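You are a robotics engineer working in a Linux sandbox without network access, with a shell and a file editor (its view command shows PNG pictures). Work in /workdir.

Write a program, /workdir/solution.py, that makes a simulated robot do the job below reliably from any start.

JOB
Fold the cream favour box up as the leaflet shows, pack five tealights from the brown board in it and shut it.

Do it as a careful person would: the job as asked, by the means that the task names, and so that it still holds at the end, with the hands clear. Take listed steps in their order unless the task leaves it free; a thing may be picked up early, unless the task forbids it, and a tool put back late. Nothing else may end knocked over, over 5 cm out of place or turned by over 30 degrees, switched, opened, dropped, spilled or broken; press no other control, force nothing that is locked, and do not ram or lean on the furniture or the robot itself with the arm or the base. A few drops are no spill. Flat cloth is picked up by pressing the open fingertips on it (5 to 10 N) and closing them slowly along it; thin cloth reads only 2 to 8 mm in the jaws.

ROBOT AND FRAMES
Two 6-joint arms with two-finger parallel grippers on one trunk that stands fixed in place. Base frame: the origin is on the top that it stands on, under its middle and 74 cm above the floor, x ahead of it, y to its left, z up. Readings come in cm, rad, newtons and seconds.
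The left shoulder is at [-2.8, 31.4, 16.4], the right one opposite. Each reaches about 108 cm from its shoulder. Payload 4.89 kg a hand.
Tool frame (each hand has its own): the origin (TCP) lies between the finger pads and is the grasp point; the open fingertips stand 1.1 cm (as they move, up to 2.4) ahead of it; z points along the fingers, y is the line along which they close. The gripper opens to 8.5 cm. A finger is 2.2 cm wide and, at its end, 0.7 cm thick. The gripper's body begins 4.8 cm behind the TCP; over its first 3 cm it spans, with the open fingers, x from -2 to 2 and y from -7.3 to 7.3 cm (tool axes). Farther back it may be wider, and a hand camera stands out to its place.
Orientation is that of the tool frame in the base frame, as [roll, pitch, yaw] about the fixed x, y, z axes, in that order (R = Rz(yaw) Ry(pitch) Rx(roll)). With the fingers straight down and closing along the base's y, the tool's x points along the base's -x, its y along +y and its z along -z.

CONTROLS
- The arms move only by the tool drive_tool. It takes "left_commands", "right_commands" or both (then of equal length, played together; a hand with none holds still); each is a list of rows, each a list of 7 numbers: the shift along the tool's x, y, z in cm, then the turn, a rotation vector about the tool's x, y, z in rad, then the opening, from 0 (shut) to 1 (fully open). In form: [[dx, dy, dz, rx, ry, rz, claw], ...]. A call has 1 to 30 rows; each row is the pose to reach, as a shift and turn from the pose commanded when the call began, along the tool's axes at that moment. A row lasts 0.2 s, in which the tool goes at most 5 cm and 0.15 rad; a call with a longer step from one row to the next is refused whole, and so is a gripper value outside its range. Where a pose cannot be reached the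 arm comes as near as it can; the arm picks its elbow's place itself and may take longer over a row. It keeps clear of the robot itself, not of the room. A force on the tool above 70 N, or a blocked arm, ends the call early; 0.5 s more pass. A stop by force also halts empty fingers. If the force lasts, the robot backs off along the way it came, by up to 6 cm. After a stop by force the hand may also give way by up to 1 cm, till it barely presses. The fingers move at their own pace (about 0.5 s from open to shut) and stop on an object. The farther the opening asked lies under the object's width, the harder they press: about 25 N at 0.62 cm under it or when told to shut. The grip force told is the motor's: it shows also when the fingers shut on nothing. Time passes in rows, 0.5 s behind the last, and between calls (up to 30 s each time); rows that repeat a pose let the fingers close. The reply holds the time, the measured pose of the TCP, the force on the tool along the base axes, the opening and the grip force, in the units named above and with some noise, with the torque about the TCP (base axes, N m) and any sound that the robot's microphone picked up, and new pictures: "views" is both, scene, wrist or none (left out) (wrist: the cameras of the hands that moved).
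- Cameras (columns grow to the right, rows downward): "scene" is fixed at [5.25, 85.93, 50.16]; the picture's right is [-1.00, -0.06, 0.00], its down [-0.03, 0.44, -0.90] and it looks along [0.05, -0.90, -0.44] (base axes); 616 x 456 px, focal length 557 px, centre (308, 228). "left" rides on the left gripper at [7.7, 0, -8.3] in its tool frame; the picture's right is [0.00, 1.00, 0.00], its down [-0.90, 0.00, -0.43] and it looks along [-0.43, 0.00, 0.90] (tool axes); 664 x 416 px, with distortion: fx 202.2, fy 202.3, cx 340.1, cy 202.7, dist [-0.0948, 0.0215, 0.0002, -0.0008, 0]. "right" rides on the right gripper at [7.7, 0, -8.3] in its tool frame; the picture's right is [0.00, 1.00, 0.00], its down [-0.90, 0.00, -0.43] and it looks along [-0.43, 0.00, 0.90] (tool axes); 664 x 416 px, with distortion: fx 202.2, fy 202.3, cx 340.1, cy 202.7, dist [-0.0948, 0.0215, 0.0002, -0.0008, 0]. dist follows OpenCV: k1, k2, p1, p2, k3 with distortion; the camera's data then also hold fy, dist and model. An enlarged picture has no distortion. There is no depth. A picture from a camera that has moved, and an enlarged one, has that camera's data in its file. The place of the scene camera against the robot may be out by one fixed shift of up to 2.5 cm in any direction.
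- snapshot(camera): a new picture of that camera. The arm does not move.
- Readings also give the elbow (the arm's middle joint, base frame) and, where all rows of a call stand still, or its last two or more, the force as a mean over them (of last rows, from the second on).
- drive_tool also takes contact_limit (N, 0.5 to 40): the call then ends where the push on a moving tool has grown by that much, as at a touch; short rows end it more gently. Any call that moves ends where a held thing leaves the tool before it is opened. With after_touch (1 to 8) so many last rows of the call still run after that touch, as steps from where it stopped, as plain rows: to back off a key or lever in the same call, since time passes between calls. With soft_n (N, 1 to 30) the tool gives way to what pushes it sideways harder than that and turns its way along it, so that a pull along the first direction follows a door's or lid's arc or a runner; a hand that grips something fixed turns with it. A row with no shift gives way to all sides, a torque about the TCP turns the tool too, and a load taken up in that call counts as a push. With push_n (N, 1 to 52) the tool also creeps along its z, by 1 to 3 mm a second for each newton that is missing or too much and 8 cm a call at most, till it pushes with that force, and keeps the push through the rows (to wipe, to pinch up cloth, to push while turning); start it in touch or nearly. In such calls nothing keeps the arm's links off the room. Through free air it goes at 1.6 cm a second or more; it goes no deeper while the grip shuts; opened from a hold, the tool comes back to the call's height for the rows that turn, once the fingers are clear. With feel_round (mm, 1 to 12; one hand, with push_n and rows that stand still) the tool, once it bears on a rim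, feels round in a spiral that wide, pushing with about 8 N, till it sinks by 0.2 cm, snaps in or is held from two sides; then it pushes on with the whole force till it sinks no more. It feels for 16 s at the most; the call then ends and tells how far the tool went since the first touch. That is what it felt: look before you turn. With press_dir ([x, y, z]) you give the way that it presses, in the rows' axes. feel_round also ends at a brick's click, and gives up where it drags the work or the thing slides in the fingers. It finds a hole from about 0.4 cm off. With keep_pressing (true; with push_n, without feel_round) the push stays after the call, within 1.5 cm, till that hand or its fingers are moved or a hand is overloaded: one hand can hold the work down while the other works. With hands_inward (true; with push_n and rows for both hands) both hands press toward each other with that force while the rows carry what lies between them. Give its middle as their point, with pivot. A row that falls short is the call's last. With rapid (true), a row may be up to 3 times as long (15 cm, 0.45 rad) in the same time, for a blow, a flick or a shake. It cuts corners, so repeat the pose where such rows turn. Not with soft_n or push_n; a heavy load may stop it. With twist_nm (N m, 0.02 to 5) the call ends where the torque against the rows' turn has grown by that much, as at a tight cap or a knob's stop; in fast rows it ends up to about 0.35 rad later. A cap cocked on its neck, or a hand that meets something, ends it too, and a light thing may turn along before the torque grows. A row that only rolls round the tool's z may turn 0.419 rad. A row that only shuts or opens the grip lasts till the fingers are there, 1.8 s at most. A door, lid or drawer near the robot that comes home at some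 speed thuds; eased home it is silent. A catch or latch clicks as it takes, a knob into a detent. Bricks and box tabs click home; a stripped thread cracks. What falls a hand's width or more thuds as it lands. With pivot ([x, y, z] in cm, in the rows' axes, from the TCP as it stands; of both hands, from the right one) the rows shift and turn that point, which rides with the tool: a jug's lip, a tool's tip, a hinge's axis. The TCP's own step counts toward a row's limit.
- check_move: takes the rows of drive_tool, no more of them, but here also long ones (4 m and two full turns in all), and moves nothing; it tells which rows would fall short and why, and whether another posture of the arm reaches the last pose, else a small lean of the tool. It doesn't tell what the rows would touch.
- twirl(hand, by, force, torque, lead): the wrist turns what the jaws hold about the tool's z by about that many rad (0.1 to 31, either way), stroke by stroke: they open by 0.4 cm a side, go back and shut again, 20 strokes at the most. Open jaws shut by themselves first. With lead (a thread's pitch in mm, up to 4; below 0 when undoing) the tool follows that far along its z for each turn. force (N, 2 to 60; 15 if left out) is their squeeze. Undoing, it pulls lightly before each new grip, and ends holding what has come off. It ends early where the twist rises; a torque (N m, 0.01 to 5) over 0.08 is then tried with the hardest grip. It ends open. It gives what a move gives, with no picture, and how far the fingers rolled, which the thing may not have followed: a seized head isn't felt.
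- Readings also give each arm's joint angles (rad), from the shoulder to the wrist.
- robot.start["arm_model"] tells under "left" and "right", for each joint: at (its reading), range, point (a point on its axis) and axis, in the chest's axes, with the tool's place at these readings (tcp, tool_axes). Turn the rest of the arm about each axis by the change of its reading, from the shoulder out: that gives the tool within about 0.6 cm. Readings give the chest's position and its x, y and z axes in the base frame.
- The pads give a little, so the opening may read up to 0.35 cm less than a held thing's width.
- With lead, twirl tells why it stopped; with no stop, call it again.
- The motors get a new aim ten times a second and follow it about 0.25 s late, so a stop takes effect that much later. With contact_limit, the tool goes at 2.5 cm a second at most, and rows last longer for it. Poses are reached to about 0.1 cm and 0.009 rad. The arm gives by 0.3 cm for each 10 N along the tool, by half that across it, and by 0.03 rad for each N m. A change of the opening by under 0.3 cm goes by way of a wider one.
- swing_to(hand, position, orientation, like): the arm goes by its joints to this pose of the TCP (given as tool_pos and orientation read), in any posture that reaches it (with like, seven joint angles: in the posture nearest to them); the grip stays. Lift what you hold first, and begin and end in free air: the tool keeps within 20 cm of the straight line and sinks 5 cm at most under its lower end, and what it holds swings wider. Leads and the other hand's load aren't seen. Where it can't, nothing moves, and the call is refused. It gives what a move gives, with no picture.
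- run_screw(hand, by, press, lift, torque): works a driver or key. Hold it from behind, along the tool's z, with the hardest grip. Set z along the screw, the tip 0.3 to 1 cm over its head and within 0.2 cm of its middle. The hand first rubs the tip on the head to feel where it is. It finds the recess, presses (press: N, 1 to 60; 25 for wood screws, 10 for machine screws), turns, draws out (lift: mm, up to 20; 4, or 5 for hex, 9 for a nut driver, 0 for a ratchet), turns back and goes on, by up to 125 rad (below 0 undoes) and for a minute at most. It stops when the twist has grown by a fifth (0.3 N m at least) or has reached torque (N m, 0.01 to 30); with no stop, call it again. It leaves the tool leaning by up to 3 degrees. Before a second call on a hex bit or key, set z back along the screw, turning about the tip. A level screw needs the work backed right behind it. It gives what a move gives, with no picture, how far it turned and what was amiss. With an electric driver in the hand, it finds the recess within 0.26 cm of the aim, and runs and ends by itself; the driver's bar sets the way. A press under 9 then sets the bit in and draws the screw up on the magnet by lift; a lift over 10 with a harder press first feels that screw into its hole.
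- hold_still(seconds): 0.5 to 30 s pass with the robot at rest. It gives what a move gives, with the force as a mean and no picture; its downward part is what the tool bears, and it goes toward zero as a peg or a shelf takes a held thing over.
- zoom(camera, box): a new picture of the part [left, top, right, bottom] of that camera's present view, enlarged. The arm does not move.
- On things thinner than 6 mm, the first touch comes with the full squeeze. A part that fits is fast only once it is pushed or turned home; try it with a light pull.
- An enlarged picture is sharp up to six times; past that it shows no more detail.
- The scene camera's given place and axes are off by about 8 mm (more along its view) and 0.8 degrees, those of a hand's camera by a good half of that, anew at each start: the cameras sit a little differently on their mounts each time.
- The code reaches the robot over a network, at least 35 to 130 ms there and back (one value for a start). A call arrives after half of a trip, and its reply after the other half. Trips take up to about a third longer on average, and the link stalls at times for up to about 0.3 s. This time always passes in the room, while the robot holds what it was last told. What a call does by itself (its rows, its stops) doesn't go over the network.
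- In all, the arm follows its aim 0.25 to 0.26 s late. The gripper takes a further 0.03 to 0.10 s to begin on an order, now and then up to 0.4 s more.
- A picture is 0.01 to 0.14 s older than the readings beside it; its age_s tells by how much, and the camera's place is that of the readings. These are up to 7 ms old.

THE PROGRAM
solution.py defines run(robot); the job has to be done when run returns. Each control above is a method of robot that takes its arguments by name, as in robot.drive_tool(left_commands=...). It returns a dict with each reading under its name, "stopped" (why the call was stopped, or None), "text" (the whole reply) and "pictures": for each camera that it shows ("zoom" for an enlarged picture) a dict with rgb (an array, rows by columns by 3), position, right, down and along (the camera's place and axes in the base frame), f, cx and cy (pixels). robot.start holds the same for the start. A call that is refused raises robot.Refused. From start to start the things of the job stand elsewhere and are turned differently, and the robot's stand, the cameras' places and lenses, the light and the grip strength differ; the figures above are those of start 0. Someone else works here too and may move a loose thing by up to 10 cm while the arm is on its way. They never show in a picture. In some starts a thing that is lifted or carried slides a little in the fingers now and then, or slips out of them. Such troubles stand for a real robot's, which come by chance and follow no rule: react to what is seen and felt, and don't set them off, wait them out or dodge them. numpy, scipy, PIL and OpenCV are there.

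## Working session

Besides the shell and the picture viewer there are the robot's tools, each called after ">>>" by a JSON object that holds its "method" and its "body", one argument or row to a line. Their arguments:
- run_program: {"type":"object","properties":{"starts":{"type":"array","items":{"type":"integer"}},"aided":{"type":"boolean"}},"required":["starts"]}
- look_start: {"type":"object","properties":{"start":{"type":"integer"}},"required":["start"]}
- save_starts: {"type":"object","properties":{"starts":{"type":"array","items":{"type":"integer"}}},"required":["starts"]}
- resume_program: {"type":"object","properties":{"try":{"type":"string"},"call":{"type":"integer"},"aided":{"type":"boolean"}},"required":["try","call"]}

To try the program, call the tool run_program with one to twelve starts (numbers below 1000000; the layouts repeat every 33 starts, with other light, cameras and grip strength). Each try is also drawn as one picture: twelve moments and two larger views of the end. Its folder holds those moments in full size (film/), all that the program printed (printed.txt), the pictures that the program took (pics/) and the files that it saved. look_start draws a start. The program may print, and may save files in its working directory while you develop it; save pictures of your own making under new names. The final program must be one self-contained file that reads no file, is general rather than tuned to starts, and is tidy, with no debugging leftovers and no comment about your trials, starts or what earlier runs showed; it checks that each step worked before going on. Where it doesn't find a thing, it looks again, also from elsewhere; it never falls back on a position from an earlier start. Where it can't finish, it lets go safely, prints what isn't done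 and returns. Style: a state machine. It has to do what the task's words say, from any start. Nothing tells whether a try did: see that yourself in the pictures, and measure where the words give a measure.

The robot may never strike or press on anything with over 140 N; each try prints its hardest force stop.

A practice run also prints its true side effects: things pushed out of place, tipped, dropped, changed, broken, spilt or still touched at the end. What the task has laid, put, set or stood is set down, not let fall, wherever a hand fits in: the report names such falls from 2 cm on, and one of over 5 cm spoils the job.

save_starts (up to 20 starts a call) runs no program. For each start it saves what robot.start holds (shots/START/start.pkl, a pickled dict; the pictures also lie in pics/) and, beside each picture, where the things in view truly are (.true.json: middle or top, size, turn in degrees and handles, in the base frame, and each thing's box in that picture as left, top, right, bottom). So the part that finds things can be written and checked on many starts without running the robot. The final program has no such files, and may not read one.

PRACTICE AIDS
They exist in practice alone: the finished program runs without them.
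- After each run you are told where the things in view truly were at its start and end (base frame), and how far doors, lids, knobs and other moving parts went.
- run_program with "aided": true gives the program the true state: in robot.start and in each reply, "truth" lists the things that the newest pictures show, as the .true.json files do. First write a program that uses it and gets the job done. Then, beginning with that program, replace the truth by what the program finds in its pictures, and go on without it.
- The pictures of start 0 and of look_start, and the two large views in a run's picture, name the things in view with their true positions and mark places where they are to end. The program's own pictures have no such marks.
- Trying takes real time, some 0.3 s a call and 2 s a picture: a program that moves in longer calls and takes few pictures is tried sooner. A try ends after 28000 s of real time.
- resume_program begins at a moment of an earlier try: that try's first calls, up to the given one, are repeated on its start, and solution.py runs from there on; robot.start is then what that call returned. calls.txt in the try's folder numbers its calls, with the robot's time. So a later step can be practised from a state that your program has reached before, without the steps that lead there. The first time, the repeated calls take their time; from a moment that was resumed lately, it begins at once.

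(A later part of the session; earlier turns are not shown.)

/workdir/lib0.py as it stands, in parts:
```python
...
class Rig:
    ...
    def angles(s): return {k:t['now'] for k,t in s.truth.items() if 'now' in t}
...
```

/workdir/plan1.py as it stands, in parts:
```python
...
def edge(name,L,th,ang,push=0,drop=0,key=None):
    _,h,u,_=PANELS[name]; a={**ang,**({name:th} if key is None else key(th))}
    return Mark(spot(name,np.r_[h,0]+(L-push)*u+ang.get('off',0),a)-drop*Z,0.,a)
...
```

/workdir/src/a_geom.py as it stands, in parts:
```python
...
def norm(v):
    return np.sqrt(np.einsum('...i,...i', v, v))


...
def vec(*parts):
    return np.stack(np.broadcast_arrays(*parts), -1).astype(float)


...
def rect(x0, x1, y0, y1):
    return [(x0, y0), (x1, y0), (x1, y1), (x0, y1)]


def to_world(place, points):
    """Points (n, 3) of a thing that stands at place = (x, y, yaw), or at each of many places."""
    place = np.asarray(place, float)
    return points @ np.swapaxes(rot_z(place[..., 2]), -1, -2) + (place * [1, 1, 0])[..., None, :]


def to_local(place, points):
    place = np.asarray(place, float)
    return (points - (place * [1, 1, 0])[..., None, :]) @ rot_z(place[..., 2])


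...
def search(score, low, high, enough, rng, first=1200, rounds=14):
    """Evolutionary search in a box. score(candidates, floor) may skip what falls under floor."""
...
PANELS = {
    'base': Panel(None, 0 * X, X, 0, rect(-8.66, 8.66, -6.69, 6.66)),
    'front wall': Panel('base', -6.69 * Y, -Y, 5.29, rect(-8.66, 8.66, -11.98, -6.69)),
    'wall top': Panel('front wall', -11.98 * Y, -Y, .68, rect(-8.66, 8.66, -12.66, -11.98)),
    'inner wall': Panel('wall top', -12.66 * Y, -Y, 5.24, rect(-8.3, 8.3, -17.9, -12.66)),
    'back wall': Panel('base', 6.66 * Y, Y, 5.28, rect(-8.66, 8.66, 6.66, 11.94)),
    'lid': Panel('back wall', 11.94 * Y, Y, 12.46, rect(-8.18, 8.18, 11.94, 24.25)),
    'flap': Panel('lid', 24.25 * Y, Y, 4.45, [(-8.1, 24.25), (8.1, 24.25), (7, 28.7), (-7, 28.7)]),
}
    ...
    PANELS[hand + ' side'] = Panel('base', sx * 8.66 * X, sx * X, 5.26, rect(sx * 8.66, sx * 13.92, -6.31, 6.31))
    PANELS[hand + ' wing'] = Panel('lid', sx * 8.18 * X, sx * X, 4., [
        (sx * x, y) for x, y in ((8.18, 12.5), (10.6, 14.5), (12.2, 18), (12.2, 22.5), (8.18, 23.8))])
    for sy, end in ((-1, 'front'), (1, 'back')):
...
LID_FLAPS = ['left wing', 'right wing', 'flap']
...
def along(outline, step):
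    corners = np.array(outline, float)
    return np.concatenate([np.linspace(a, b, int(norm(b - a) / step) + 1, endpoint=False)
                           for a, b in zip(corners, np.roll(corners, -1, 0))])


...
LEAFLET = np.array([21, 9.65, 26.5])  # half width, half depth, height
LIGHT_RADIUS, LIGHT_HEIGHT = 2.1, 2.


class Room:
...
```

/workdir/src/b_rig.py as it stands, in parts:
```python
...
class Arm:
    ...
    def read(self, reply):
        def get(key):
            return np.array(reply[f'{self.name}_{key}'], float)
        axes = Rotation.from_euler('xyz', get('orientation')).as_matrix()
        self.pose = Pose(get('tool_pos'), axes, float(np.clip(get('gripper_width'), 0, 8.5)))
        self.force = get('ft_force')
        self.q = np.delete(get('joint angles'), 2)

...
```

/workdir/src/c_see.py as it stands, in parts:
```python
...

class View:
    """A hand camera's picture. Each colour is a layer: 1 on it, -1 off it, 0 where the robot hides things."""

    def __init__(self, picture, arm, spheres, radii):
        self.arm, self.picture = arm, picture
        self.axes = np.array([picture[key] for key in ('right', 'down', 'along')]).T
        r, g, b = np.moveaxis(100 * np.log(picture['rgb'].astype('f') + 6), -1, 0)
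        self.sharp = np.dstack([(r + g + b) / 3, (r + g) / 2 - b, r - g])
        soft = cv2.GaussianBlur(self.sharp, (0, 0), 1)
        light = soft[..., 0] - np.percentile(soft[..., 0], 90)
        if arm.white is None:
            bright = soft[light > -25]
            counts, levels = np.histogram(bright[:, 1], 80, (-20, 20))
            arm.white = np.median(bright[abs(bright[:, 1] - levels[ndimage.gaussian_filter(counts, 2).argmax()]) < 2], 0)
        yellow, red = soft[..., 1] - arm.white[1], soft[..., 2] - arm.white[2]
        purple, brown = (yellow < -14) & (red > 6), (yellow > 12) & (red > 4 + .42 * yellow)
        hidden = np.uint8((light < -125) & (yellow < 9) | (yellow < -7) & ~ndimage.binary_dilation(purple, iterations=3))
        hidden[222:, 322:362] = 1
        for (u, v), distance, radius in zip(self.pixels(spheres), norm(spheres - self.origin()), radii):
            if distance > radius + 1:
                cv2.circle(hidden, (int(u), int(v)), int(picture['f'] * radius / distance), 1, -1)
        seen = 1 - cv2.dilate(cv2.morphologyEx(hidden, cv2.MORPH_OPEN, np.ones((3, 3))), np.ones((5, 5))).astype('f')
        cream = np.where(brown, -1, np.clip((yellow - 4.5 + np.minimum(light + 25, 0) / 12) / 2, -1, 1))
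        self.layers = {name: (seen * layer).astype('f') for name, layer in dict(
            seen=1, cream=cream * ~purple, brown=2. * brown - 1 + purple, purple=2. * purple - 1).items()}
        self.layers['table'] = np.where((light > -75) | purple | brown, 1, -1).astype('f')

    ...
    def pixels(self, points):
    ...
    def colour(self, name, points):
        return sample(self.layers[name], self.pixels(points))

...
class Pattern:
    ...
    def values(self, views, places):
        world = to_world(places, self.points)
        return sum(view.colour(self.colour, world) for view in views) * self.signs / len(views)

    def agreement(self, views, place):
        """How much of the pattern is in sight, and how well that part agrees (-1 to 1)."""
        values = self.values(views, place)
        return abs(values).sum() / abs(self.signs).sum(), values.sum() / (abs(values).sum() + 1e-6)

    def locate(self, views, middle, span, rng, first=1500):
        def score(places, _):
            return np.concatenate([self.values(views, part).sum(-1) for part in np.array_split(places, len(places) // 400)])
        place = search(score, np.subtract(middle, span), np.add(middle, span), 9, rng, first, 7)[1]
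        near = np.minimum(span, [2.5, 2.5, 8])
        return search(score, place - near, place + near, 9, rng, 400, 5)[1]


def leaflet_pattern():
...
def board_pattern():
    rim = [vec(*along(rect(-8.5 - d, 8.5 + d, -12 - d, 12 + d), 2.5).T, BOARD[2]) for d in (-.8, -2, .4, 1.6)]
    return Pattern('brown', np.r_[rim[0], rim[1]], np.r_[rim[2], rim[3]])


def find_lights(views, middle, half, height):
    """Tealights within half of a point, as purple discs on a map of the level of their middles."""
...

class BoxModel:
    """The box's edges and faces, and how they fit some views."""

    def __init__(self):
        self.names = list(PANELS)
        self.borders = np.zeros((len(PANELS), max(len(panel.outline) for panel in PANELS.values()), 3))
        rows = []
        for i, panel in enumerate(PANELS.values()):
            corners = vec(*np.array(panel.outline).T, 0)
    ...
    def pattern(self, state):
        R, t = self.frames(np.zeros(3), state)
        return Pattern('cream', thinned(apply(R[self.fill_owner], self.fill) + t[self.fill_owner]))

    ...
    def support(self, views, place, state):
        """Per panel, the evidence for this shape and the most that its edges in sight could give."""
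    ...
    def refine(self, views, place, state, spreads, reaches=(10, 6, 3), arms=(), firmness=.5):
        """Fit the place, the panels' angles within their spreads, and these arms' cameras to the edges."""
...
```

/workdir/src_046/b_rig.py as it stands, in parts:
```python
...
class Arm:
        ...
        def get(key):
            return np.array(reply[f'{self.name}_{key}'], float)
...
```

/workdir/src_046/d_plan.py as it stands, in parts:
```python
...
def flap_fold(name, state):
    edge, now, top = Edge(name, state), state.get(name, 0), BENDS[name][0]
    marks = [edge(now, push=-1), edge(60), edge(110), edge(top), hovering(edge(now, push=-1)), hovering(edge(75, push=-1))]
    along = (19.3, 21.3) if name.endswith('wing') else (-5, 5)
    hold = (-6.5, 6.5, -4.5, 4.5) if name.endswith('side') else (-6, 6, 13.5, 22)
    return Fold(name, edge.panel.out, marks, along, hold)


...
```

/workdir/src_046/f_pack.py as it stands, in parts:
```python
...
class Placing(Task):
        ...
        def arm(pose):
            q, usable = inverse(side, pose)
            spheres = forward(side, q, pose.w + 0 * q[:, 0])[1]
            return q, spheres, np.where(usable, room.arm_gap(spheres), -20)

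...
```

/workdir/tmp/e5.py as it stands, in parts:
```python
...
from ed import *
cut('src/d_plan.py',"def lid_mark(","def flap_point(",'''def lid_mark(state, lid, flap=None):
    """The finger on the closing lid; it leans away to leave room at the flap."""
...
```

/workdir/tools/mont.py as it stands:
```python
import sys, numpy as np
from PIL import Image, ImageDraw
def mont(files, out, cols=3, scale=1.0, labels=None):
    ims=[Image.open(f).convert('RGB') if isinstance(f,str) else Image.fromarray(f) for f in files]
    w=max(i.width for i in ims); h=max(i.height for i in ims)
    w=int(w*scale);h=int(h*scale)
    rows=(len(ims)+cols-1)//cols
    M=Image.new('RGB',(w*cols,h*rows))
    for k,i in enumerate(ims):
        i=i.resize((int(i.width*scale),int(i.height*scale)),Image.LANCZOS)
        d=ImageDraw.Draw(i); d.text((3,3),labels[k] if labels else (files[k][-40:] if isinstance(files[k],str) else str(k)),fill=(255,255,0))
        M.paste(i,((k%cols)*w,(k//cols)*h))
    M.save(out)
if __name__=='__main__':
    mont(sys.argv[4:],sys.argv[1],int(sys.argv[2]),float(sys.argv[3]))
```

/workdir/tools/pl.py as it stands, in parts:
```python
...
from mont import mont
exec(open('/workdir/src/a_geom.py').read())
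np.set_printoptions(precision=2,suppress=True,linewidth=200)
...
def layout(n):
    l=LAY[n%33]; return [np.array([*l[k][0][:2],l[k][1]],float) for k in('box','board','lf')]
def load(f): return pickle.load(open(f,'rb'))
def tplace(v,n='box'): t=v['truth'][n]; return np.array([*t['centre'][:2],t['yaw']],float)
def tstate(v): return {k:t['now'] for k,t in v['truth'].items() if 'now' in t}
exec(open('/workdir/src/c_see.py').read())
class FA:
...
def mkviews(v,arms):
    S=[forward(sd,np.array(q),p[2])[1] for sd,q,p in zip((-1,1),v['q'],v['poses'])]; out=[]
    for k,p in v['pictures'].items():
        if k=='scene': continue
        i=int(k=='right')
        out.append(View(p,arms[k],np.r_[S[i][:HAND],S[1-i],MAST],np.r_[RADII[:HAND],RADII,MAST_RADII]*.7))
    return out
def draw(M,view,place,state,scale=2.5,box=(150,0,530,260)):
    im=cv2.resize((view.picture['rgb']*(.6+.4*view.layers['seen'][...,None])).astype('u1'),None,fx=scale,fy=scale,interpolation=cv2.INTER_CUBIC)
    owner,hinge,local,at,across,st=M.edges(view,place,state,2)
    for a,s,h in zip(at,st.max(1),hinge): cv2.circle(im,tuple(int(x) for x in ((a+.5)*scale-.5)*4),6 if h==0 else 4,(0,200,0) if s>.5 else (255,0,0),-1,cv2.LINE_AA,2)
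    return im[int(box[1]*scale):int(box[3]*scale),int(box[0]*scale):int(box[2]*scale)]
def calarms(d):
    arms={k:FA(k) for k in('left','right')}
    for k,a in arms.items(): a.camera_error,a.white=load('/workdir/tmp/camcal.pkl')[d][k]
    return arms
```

View /workdir/tmp/m1.png

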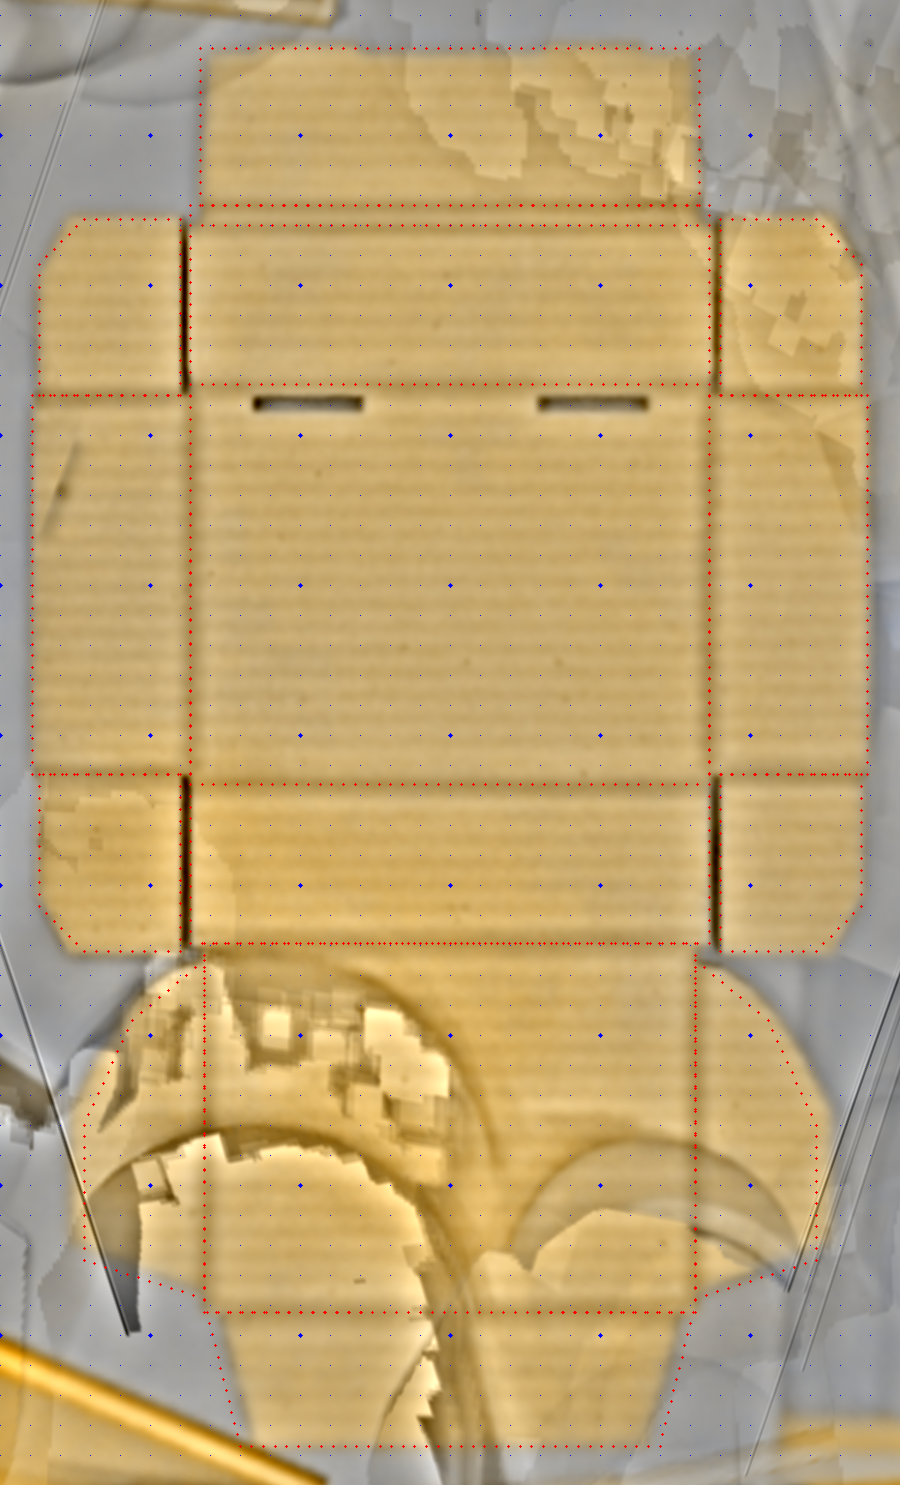

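```bash
cd /workdir; python3 - <<'E'
import sys; sys.path.insert(0,'tools'); from ed import *
sub('src/a_geom.py',"rect(-8.66, 8.66, -12.66, -11.98)","rect(-8.3, 8.3, -12.66, -11.98)")
sub('src/a_geom.py',"rect(-8.3, 8.3, -17.9, -12.66)","rect(-8.05, 8.05, -17.9, -12.66)")
sub('src/a_geom.py',"[(-8.1, 24.25), (8.1, 24.25), (7, 28.7), (-7, 28.7)]","[(-7.75, 24.25), (7.75, 24.25), (6.5, 28.7), (-6.5, 28.7)]")
sub('src/a_geom.py',"((8.18, 12.5), (10.6, 14.5), (12.2, 18), (12.2, 22.5), (8.18, 23.8))","((8.18, 12.35), (10.2, 13.5), (11.7, 15.3), (12.7, 17.6), (12.6, 22.6), (8.18, 23.8))")
E
cat > /tmp/t1.py <<'E'
exec(open('/workdir/tools/pl.py').read())
M=BoxModel(); I=load('tmp/index.pkl'); L=[]
S=30; xs,ys=np.meshgrid(np.arange(-15,15,1/S),np.arange(10,30,1/S)); P=vec(xs,ys,.3)
for d in list(load('tmp/camcal.pkl'))[::2]:
    arms=calarms(d)
    for f,v in I[d]:
        st=tstate(v)
        if v['tag']=='view' and max(abs(st.get(k,0)) for k in LID_FLAPS+['back wall','lid'])<2 and tplace(v)[0]>14 and st.get('front wall',0)>80:
            w=mkviews(load(f),arms)[0]; pl,_=M.refine([w],tplace(v),st,{})
            px=w.pixels(to_world(pl,P.reshape(-1,3))).reshape(*xs.shape,2).astype('f')
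            im=cv2.remap(w.sharp,px,None,cv2.INTER_CUBIC)-w.arm.white; s=cv2.remap(w.layers['seen'],px,None,cv2.INTER_LINEAR)
            im[s<.9]=np.nan; L.append(im); L.append(im[:,::-1])
print(len(L)); A=np.nan_to_num(np.nanmedian(L,0))
l=A[...,0]-cv2.GaussianBlur(A[...,0],(0,0),20)
im=np.clip(np.dstack([150+3*l+5*A[...,1],150+3*l+2*A[...,1],150+3*l-6*A[...,1]]),0,255).astype('u1')
for p in PANELS.values():
    for q in along(p.outline,.4): cv2.circle(im,(int((q[0]+15)*S),int((q[1]-10)*S)),1,(255,0,0),-1)
for x in range(-15,15):
    for y in range(10,30): cv2.circle(im,(int((x+15)*S),int((y-10)*S)),2 if x%5==0 and y%5==0 else 0,(0,0,255),-1)
cv2.imwrite('tmp/m1.png',im[...,::-1])
E
python3 /tmp/t1.py 2>/dev/null
```

```text
32
```

View /workdir/tmp/m1.png

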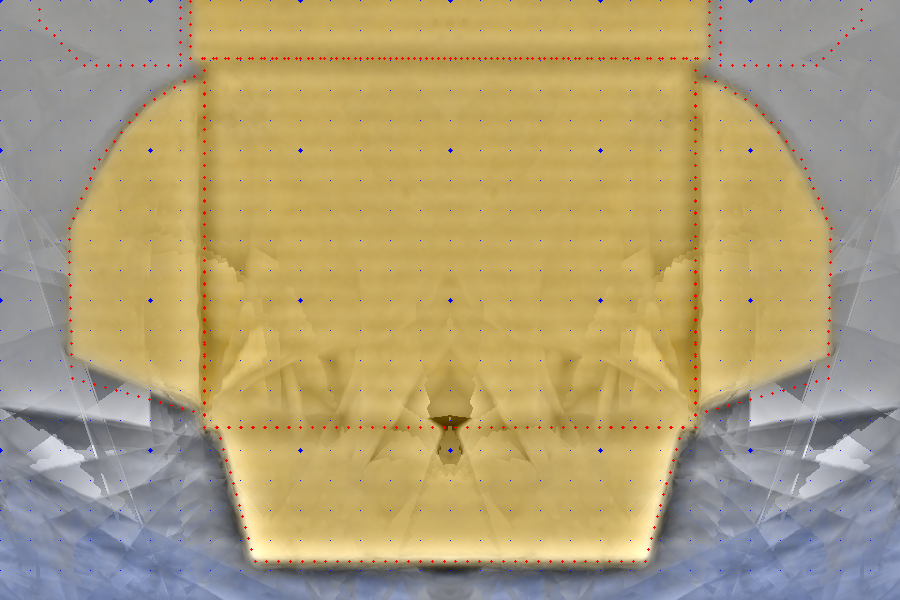

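```bash
cd /workdir; python3 - <<'E'
import sys; sys.path.insert(0,'tools'); from ed import *
sub('src/a_geom.py',"((8.18, 12.35), (10.2, 13.5), (11.7, 15.3), (12.7, 17.6), (12.6, 22.6), (8.18, 23.8))","((8.18, 12.45), (9.9, 13.3), (11.4, 14.9), (12.65, 17.4), (12.65, 21.85), (8.18, 23.8))")
sub('src/a_geom.py',"sx * X, 4., [","sx * X, 4.45, [")
sub('src/d_plan.py',"(19.3, 21.3)","(18.7, 20.7)")
s=open('src/c_see.py').read().rstrip('\n')+'''

    def fit(self, views, place, state, worked):
        """The evidence, place and state that result from a guess. Panels that do not fit are tried at all angles."""
        def refine(place, state, reaches):
            spreads = {name: 15 if name in worked else 3 for name in state if abs(state[name]) > 4}
            return self.refine(views, place, {name: state[name] for name in spreads}, spreads, reaches)

        place, state = refine(place, state, (12, 7, 4))
        for _ in range(2):
            evidence, most = self.support(views, place, state)
            doubtful = [name for name, got, could in zip(PANELS, evidence, most)
                        if name != 'base' and got < could * (.5 if name in worked else .1) - 1]
            before = state
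            for name in doubtful:
                trials = [state] + [{**state, name: angle} for angle in range(-45 * ('ear' in name), 136, 5)]
                values = [self.support(views, place, trial)[0].sum() for trial in trials]
                values[0] += 1 if name in worked else 3
                state = trials[np.argmax(values)]
            if state is before:
                break
            place, state = refine(place, state, (6, 3))
        return self.support(views, place, state)[0].sum(), place, state


'''
open('src/c_see.py','w').write(s)
E
cat > tools/fitall.py <<'E'
exec(open('/workdir/tools/pl.py').read())
M=BoxModel(); I=load('tmp/index.pkl'); rng=np.random.default_rng(0); E=[]; A={}; T=0; bad=[]
for d in load('tmp/camcal.pkl'):
    if not re.search(sys.argv[1],d): continue
    arms=calarms(d); prev={}
    for f,v in I[d]:
        if v['tag']!='view': continue
        tr={k:x for k,x in tstate(v).items() if k in v['seen']}; guess=dict(v['state']); worked=[k for k in guess if guess[k]!=prev.get(k,0)]; prev={**guess,**tr}
        if abs(guess.get('back wall',0)-prev.get('back wall',0))>30 or prev.get('lid',0)>20: continue
        t=time.time(); w=mkviews(load(f),arms); pl0=M.pattern(guess).locate(w,v['box'],[14,16,50],rng)
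        ev,pl,st=M.fit(w,pl0,guess,worked); T+=time.time()-t
        e=pl-tplace(v); e[2]=(e[2]+180)%360-180; E.append(e); da={k:st.get(k,0)-x for k,x in tr.items()}
        for k,x in da.items():
            if abs(tr[k])>4: A.setdefault(k.replace('left ','').replace('right ',''),[]).append(x)
        big={k:(round(tr[k]),round(st.get(k,0))) for k,x in da.items() if abs(x)>8}
        if norm(e[:2])>.3 or abs(e[2])>1.2 or big: print(f[5:-4],'coarse',(pl0-tplace(v)).round(1),'e',e,'ev',round(ev),'/',round(M.support(w,pl,st)[1].sum()),big); bad.append((f,draw(M,w[0],pl,st,1.5)))
E=np.array(E); print(len(E),'t',T/len(E),'med',np.median(abs(E),0),'p95',np.percentile(abs(E),95,axis=0))
for k,x in A.items(): print(k,len(x),np.percentile(x,[2,15,50,85,98]).round(1),end=' | ')
if bad: mont([b[1] for b in bad[:12]],'tmp/m1.png',3,1,[b[0][5:] for b in bad[:12]])
E
time python3 tools/fitall.py 046
```

```text
046_start11/v028 coarse [ 4.9  1.9 35.7] e [ 6.41  2.03 33.58] ev -40 / 18 {'inner wall': (94, 0), 'wall top': (15, 55), 'front wall': (8, 100), 'left side': (39, 130)}
046_start110/v028 coarse [ 0.1 -0.8  0. ] e [ 0.09 -0.04 -0.27] ev 46 / 92 {'right front ear': (90, 81)}
046_start110/v054 coarse [ 0.4 -0.5  0.8] e [ 0.11 -0.24 -0.36] ev 58 / 86 {'lid': (9, 0), 'wall top': (91, 79)}
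046_start143/v055 coarse [-0.  -0.1  0.8] e [-0.01 -0.08  0.39] ev 78 / 92 {'inner wall': (90, 99), 'wall top': (90, 80)}
046_start17/v028 coarse [ 0.4 -0.2 -1.3] e [-0.04  0.06 -0.13] ev 47 / 79 {'right front ear': (90, 78), 'left front ear': (90, 78)}
046_start17/v033 coarse [ 0.2 -0.4  0.7] e [-0.04  0.01  0.4 ] ev 44 / 89 {'inner wall': (98, 14)}
046_start17/v057 coarse [-0.  -0.1  0.6] e [-0.07  0.01  0.46] ev 70 / 91 {'wall top': (94, 82), 'inner wall': (85, 98)}
046_start34/v033 coarse [ 0.7  0.7 -0.2] e [ 0.44  0.36 -0.6 ] ev 35 / 87 {}
046_start34/v038 coarse [ 0.5  0.7 -1.2] e [ 0.3   0.36 -0.15] ev 46 / 79 {}
046_start34/v047 coarse [ 0.6 -0.2 -0.2] e [ 0.3  -0.04 -0.44] ev 61 / 90 {'right side': (90, 98)}
046_start34/v051 coarse [ 0.6  0.1 -0.4] e [ 0.14 -0.03 -0.27] ev 61 / 89 {'right side': (90, 99)}
046_start34/v053 coarse [0.7 0.2 0.3] e [ 0.23 -0.03 -0.34] ev 61 / 89 {'right side': (90, 99)}
110 t 1.3987649484114213 med [0.04 0.06 0.26] p95 [0.21 0.2  0.62]
side 190 [-1.5 -0.7  0.1  0.7  3.2] | front ear 156 [-6.5 -1.  -0.   0.5  2.1] | back ear 193 [-4.6 -1.  -0.3  0.3  2.7] | inner wall 47 [-84.4  -0.8   0.1   0.9   9.5] | wall top 51 [-12.1  -1.3  -0.3   0.6   5. ] | front wall 47 [-7.5 -1.7  0.3  0.9 10.3] | back wall 5 [-0.5 -0.3  0.4  3.9  6.6] | lid 1 [-9.3 -9.3 -9.3 -9.3 -9.3] | wing 8 [-0.9 -0.2  0.3  1.9  2. ] | flap 2 [-0.7  0.3  2.9  5.5  6.5] | 
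real	2m40.564s
user	2m39.575s
sys	0m0.543s
```

View /workdir/tmp/m1.png

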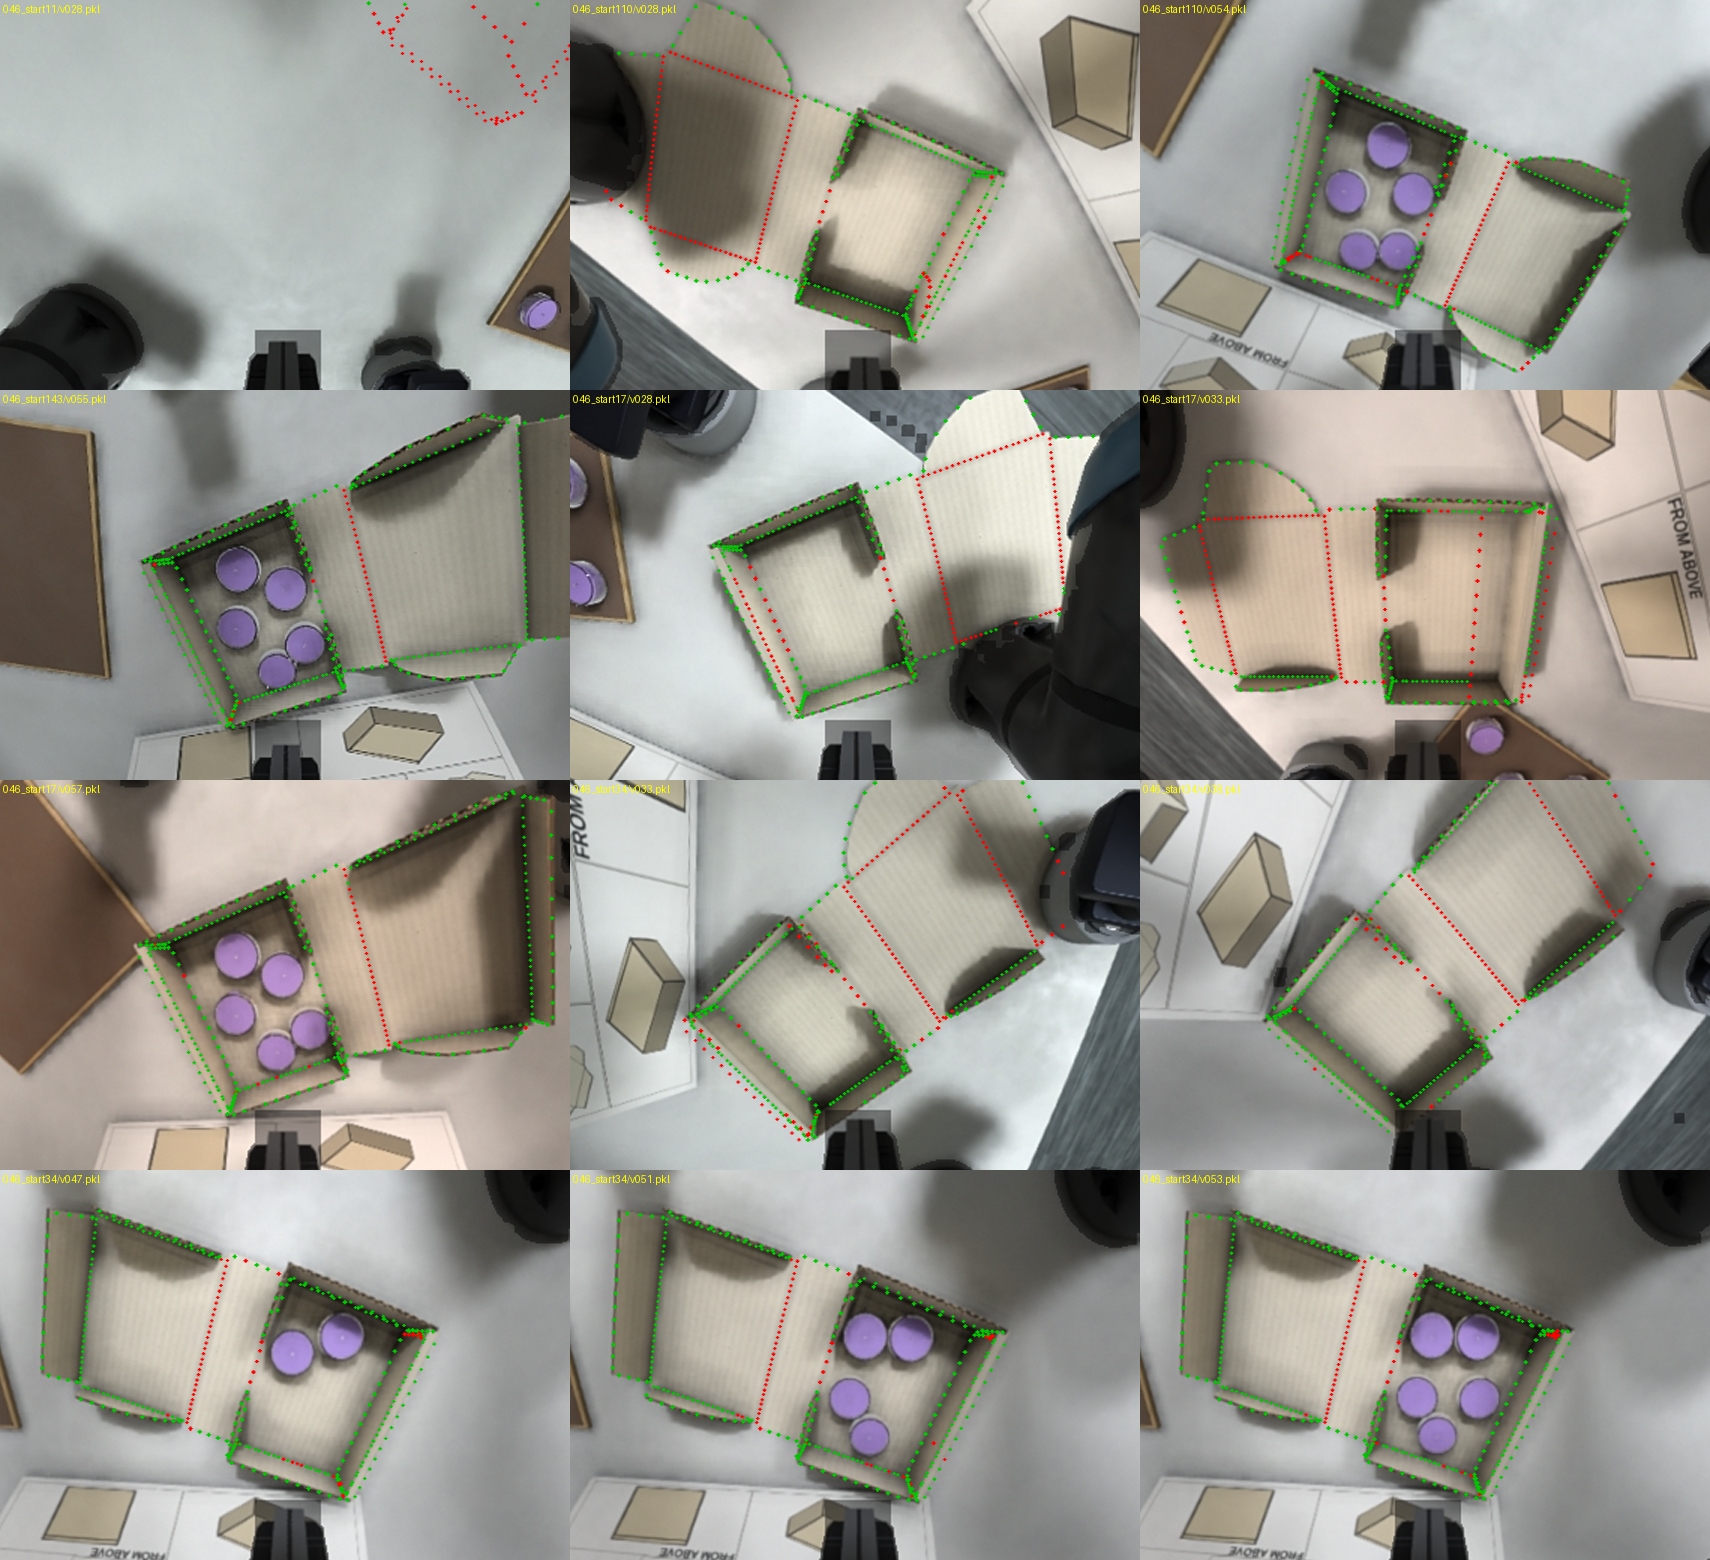

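```bash
cd /workdir; python3 - <<'E'
import sys; sys.path.insert(0,'tools'); from ed import *
sub('src/c_see.py',"""        hidden[222:, 322:362] = 1
        for""","""        hidden, robot = cv2.morphologyEx(hidden, cv2.MORPH_OPEN, np.ones((3, 3))), np.zeros_like(hidden)
        cv2.fillPoly(robot, [GRIPPER_OUTLINE], 1)
        for""")
sub('src/c_see.py',"cv2.circle(hidden,","cv2.circle(robot,")
sub('src/c_see.py',"cv2.dilate(cv2.morphologyEx(hidden, cv2.MORPH_OPEN, np.ones((3, 3))), np.ones((5, 5)))","cv2.dilate(hidden | robot, np.ones((5, 5)))")
sub('src/c_see.py',"np.where((light > -75) | purple | brown, 1, -1).astype('f')","np.where((light > -75) | purple | brown, 1, -1).astype('f') * (1 - robot)")
sub('src/c_see.py',"class View:","GRIPPER_OUTLINE = np.array([(322, 224), (362, 224), (368, 262), (580, 416), (104, 416), (316, 262)])\n\n\nclass View:")
sub('src/c_see.py',"class BoxModel:",'''def find_table(views):
    """The x of the table's back and front edge."""
    xs = np.arange(-70, 95, .5)
    points = vec(*np.meshgrid(xs, np.arange(-50, 51, 2)), 0)
    profile = np.sign(sum(view.colour('table', points) for view in views)).mean(0)
    front = xs[np.convolve(profile, np.ones(2 * TABLE_DEPTH))[:len(xs)].argmax()]
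    return front - TABLE_DEPTH + 1, front - 1


class BoxModel:''')
sub('src/a_geom.py',"LIGHT_RADIUS, LIGHT_HEIGHT = 2.1, 2.\n","LIGHT_RADIUS, LIGHT_HEIGHT = 2.1, 2.\nTABLE_DEPTH = 70\n")
E
cat > /tmp/t1.py <<'E'
exec(open('/workdir/tools/pl.py').read())
M=BoxModel(); I=load('tmp/index.pkl'); rng=np.random.default_rng(0); LP,BP=leaflet_pattern(),board_pattern(); done=set(); LE={h:[] for h in(1.6,1.9,2.2)}; IN=[]
for d in list(load('tmp/camcal.pkl'))[::-1]:
    n=int(d.split('start')[1])
    if n in done: continue
    done.add(n); box,board,lf=layout(n); arms={k:FA(k) for k in('left','right')}; v=load(d+'/v002.pkl'); t=time.time(); w=mkviews(v,arms)
    a=M.pattern({}).locate(w,[15,0,0],[25,45,180],rng,8000); b=BP.locate(w,[15,0,0],[25,45,90],rng,6000); c=LP.locate(w,[15,0,0],[45,35,180],rng,20000)
    L=find_lights(w,b,25,1.9); T=np.array([x['centre'] for x in v['tl']])
    print(n,(a-box).round(1),np.round(M.pattern({}).agreement(w,a),2),(b-board).round(1),np.round(BP.agreement(w,b),2),(c-lf).round(1),np.round(LP.agreement(w,c),2),find_table(w),len(L),norm(L[:,None]-T).min(1).max().round(1),round(time.time()-t,1))
    arms=calarms(d)
    for f,v in I[d]:
        if v['tag']=='light':
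            w=mkviews(load(f),arms); T=np.array([x['centre'] for x in v['tl']]); P=v['poses'][w[0].arm.name=='right']; T=T[norm(T-P[0]).argmin()]
            for h in LE:
                L=find_lights(w,T,8,h); LE[h].append((L[norm(L-T).argmin()]-T)@P[1] if len(L) else [9,9,9])
        if v['tag']=='view' and v['tl'] and v['state'].get('lid',0)<20:
            T=np.array([x['centre'] for x in v['tl']]); T=T[T[:,2]<1.6]
            if len(T) and tstate(v).get('lid',0)<20:
                w=mkviews(load(f),arms); L=find_lights(w,tplace(v),11,1.6); L=L[(abs(to_local(tplace(v),L))[:,:2]<[8.3,6.3]).all(1)]
                IN.append((len(T),len(L),round(float(norm((L[:,None]-T)[...,:2]).min(1).max()),1) if len(L) else 9))
for h,e in LE.items(): print(h,len(e),np.percentile(np.array(e)[:,:2],[0,10,50,90,100],axis=0).T)
print(IN)
E
time python3 /tmp/t1.py | sed 's/  */ /g; s/np.float64//g'
```

```text
77 [-0.1 0.2 -0.9] [0.84 0.98] [ -0.3 0.2 179.9] [0.85 0.89] [-1.8 -0.7 -2. ] [0.75 0.92] ((13.5), (81.5)) 5 0.4 3.0
34 [-0.1 0.5 -0.8] [0.9 0.98] [-0.3 0.6 1.1] [0.82 0.99] [-0.6 0.5 -0.3] [0.75 0.97] ((13.5), (81.5)) 5 0.5 3.3
17 [-0. -0. -1.3] [0.91 0.98] [-0.2 0. 0.8] [0.83 0.97] [-0.8 -0.1 -0.1] [0.79 0.95] ((11.5), (79.5)) 5 0.5 3.8
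143 [ 0.3 0.7 -0.2] [0.86 0.97] [ 0.3 0.3 181.2] [0.85 0.95] [-0.5 -0.2 -0.5] [0.73 0.98] ((14.5), (82.5)) 5 0.4 3.4
110 [ 0.5 1.1 -0.6] [0.8 0.99] [ 0.3 0.3 180. ] [0.84 0.96] [-1. 0. -0.1] [0.71 0.97] ((14.0), (82.0)) 5 0.4 3.8
11 [ 0. 0.1 -0.4] [0.84 0.98] [ 0. -0.5 181. ] [0.87 0.93] [-0.3 -0.5 1.3] [0.72 0.99] ((14.5), (82.5)) 5 0.7 3.7
1 [-0.1 0. -0.4] [0.88 0.97] [0.3 0.2 0.4] [0.79 0.96] [-1.5 -0.3 -2.8] [0.75 0.94] ((13.5), (81.5)) 5 0.2 3.7
26 [-0.1 -0.5 -0.6] [0.93 0.99] [-0.2 -0.1 0.1] [0.76 0.96] [-1.4 -1.2 -1.3] [0.79 0.95] ((6.5), (74.5)) 5 0.9 3.7
24 [ 0. -0. 0.5] [0.96 1. ] [-0.2 -0.4 -0.5] [0.89 0.96] [-0.2 -0.3 1.1] [0.77 1. ] ((12.5), (80.5)) 5 0.9 3.9
23 [-0.1 -0.1 0.5] [0.94 0.99] [ 0.1 0.2 -0.3] [0.88 0.94] [-0.8 0.5 1.1] [0.76 0.94] ((13.5), (81.5)) 5 0.1 3.4
2 [-0. -0.5 2.1] [0.95 1. ] [ 0.3 -0.2 1.6] [0.79 0.99] [-0.9 -0.4 -0.2] [0.81 0.94] ((-5.0), (63.0)) 5 0.4 2.8
14 [-0. -0.1 -1. ] [0.93 1. ] [-0.4 -0.5 0.3] [0.8 0.98] [ 35.9 -7. -157.4] [0.78 0.39] ((-14.0), (54.0)) 5 0.4 2.9
25 [-0.2 0.4 -0.5] [0.93 1. ] [-0.4 -0.1 1. ] [0.85 0.92] [-0.8 0.2 1.2] [0.72 0.95] ((13.5), (81.5)) 5 0.7 3.6
1.6 26 [[-0.52 -0.4 -0.24 -0.17 -0.03]
 [-0.2 -0.07 0.01 0.14 0.35]]
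1.9 26 [[-0.38 -0.29 -0.16 -0.08 0.05]
 [-0.21 -0.07 0.01 0.11 0.3 ]]
2.2 26 [[-0.25 -0.19 -0.06 0.03 0.13]
 [-0.22 -0.07 0.01 0.1 0.28]]
[(1, 1, 0.3), (1, 1, 0.0), (2, 2, 0.3), (3, 3, 0.3), (4, 4, 0.3), (5, 5, 0.3), (5, 5, 0.3), (1, 1, 0.0), (2, 2, 0.1), (3, 3, 0.1), (4, 4, 0.1), (5, 5, 0.1), (5, 5, 0.0), (5, 5, 0.2), (1, 1, 0.0), (2, 2, 0.1), (3, 3, 0.1), (4, 4, 0.1), (5, 5, 0.1), (5, 5, 0.2), (1, 1, 0.2), (2, 2, 0.2), (3, 3, 0.2), (4, 4, 0.2), (5, 5, 0.2), (5, 5, 0.1), (1, 1, 0.1), (2, 2, 0.2), (2, 2, 0.4), (3, 3, 0.1), (4, 4, 0.1), (4, 4, 0.2), (4, 4, 0.1)]
real	0m54.672s
user	0m53.935s
sys	0m0.557s
```

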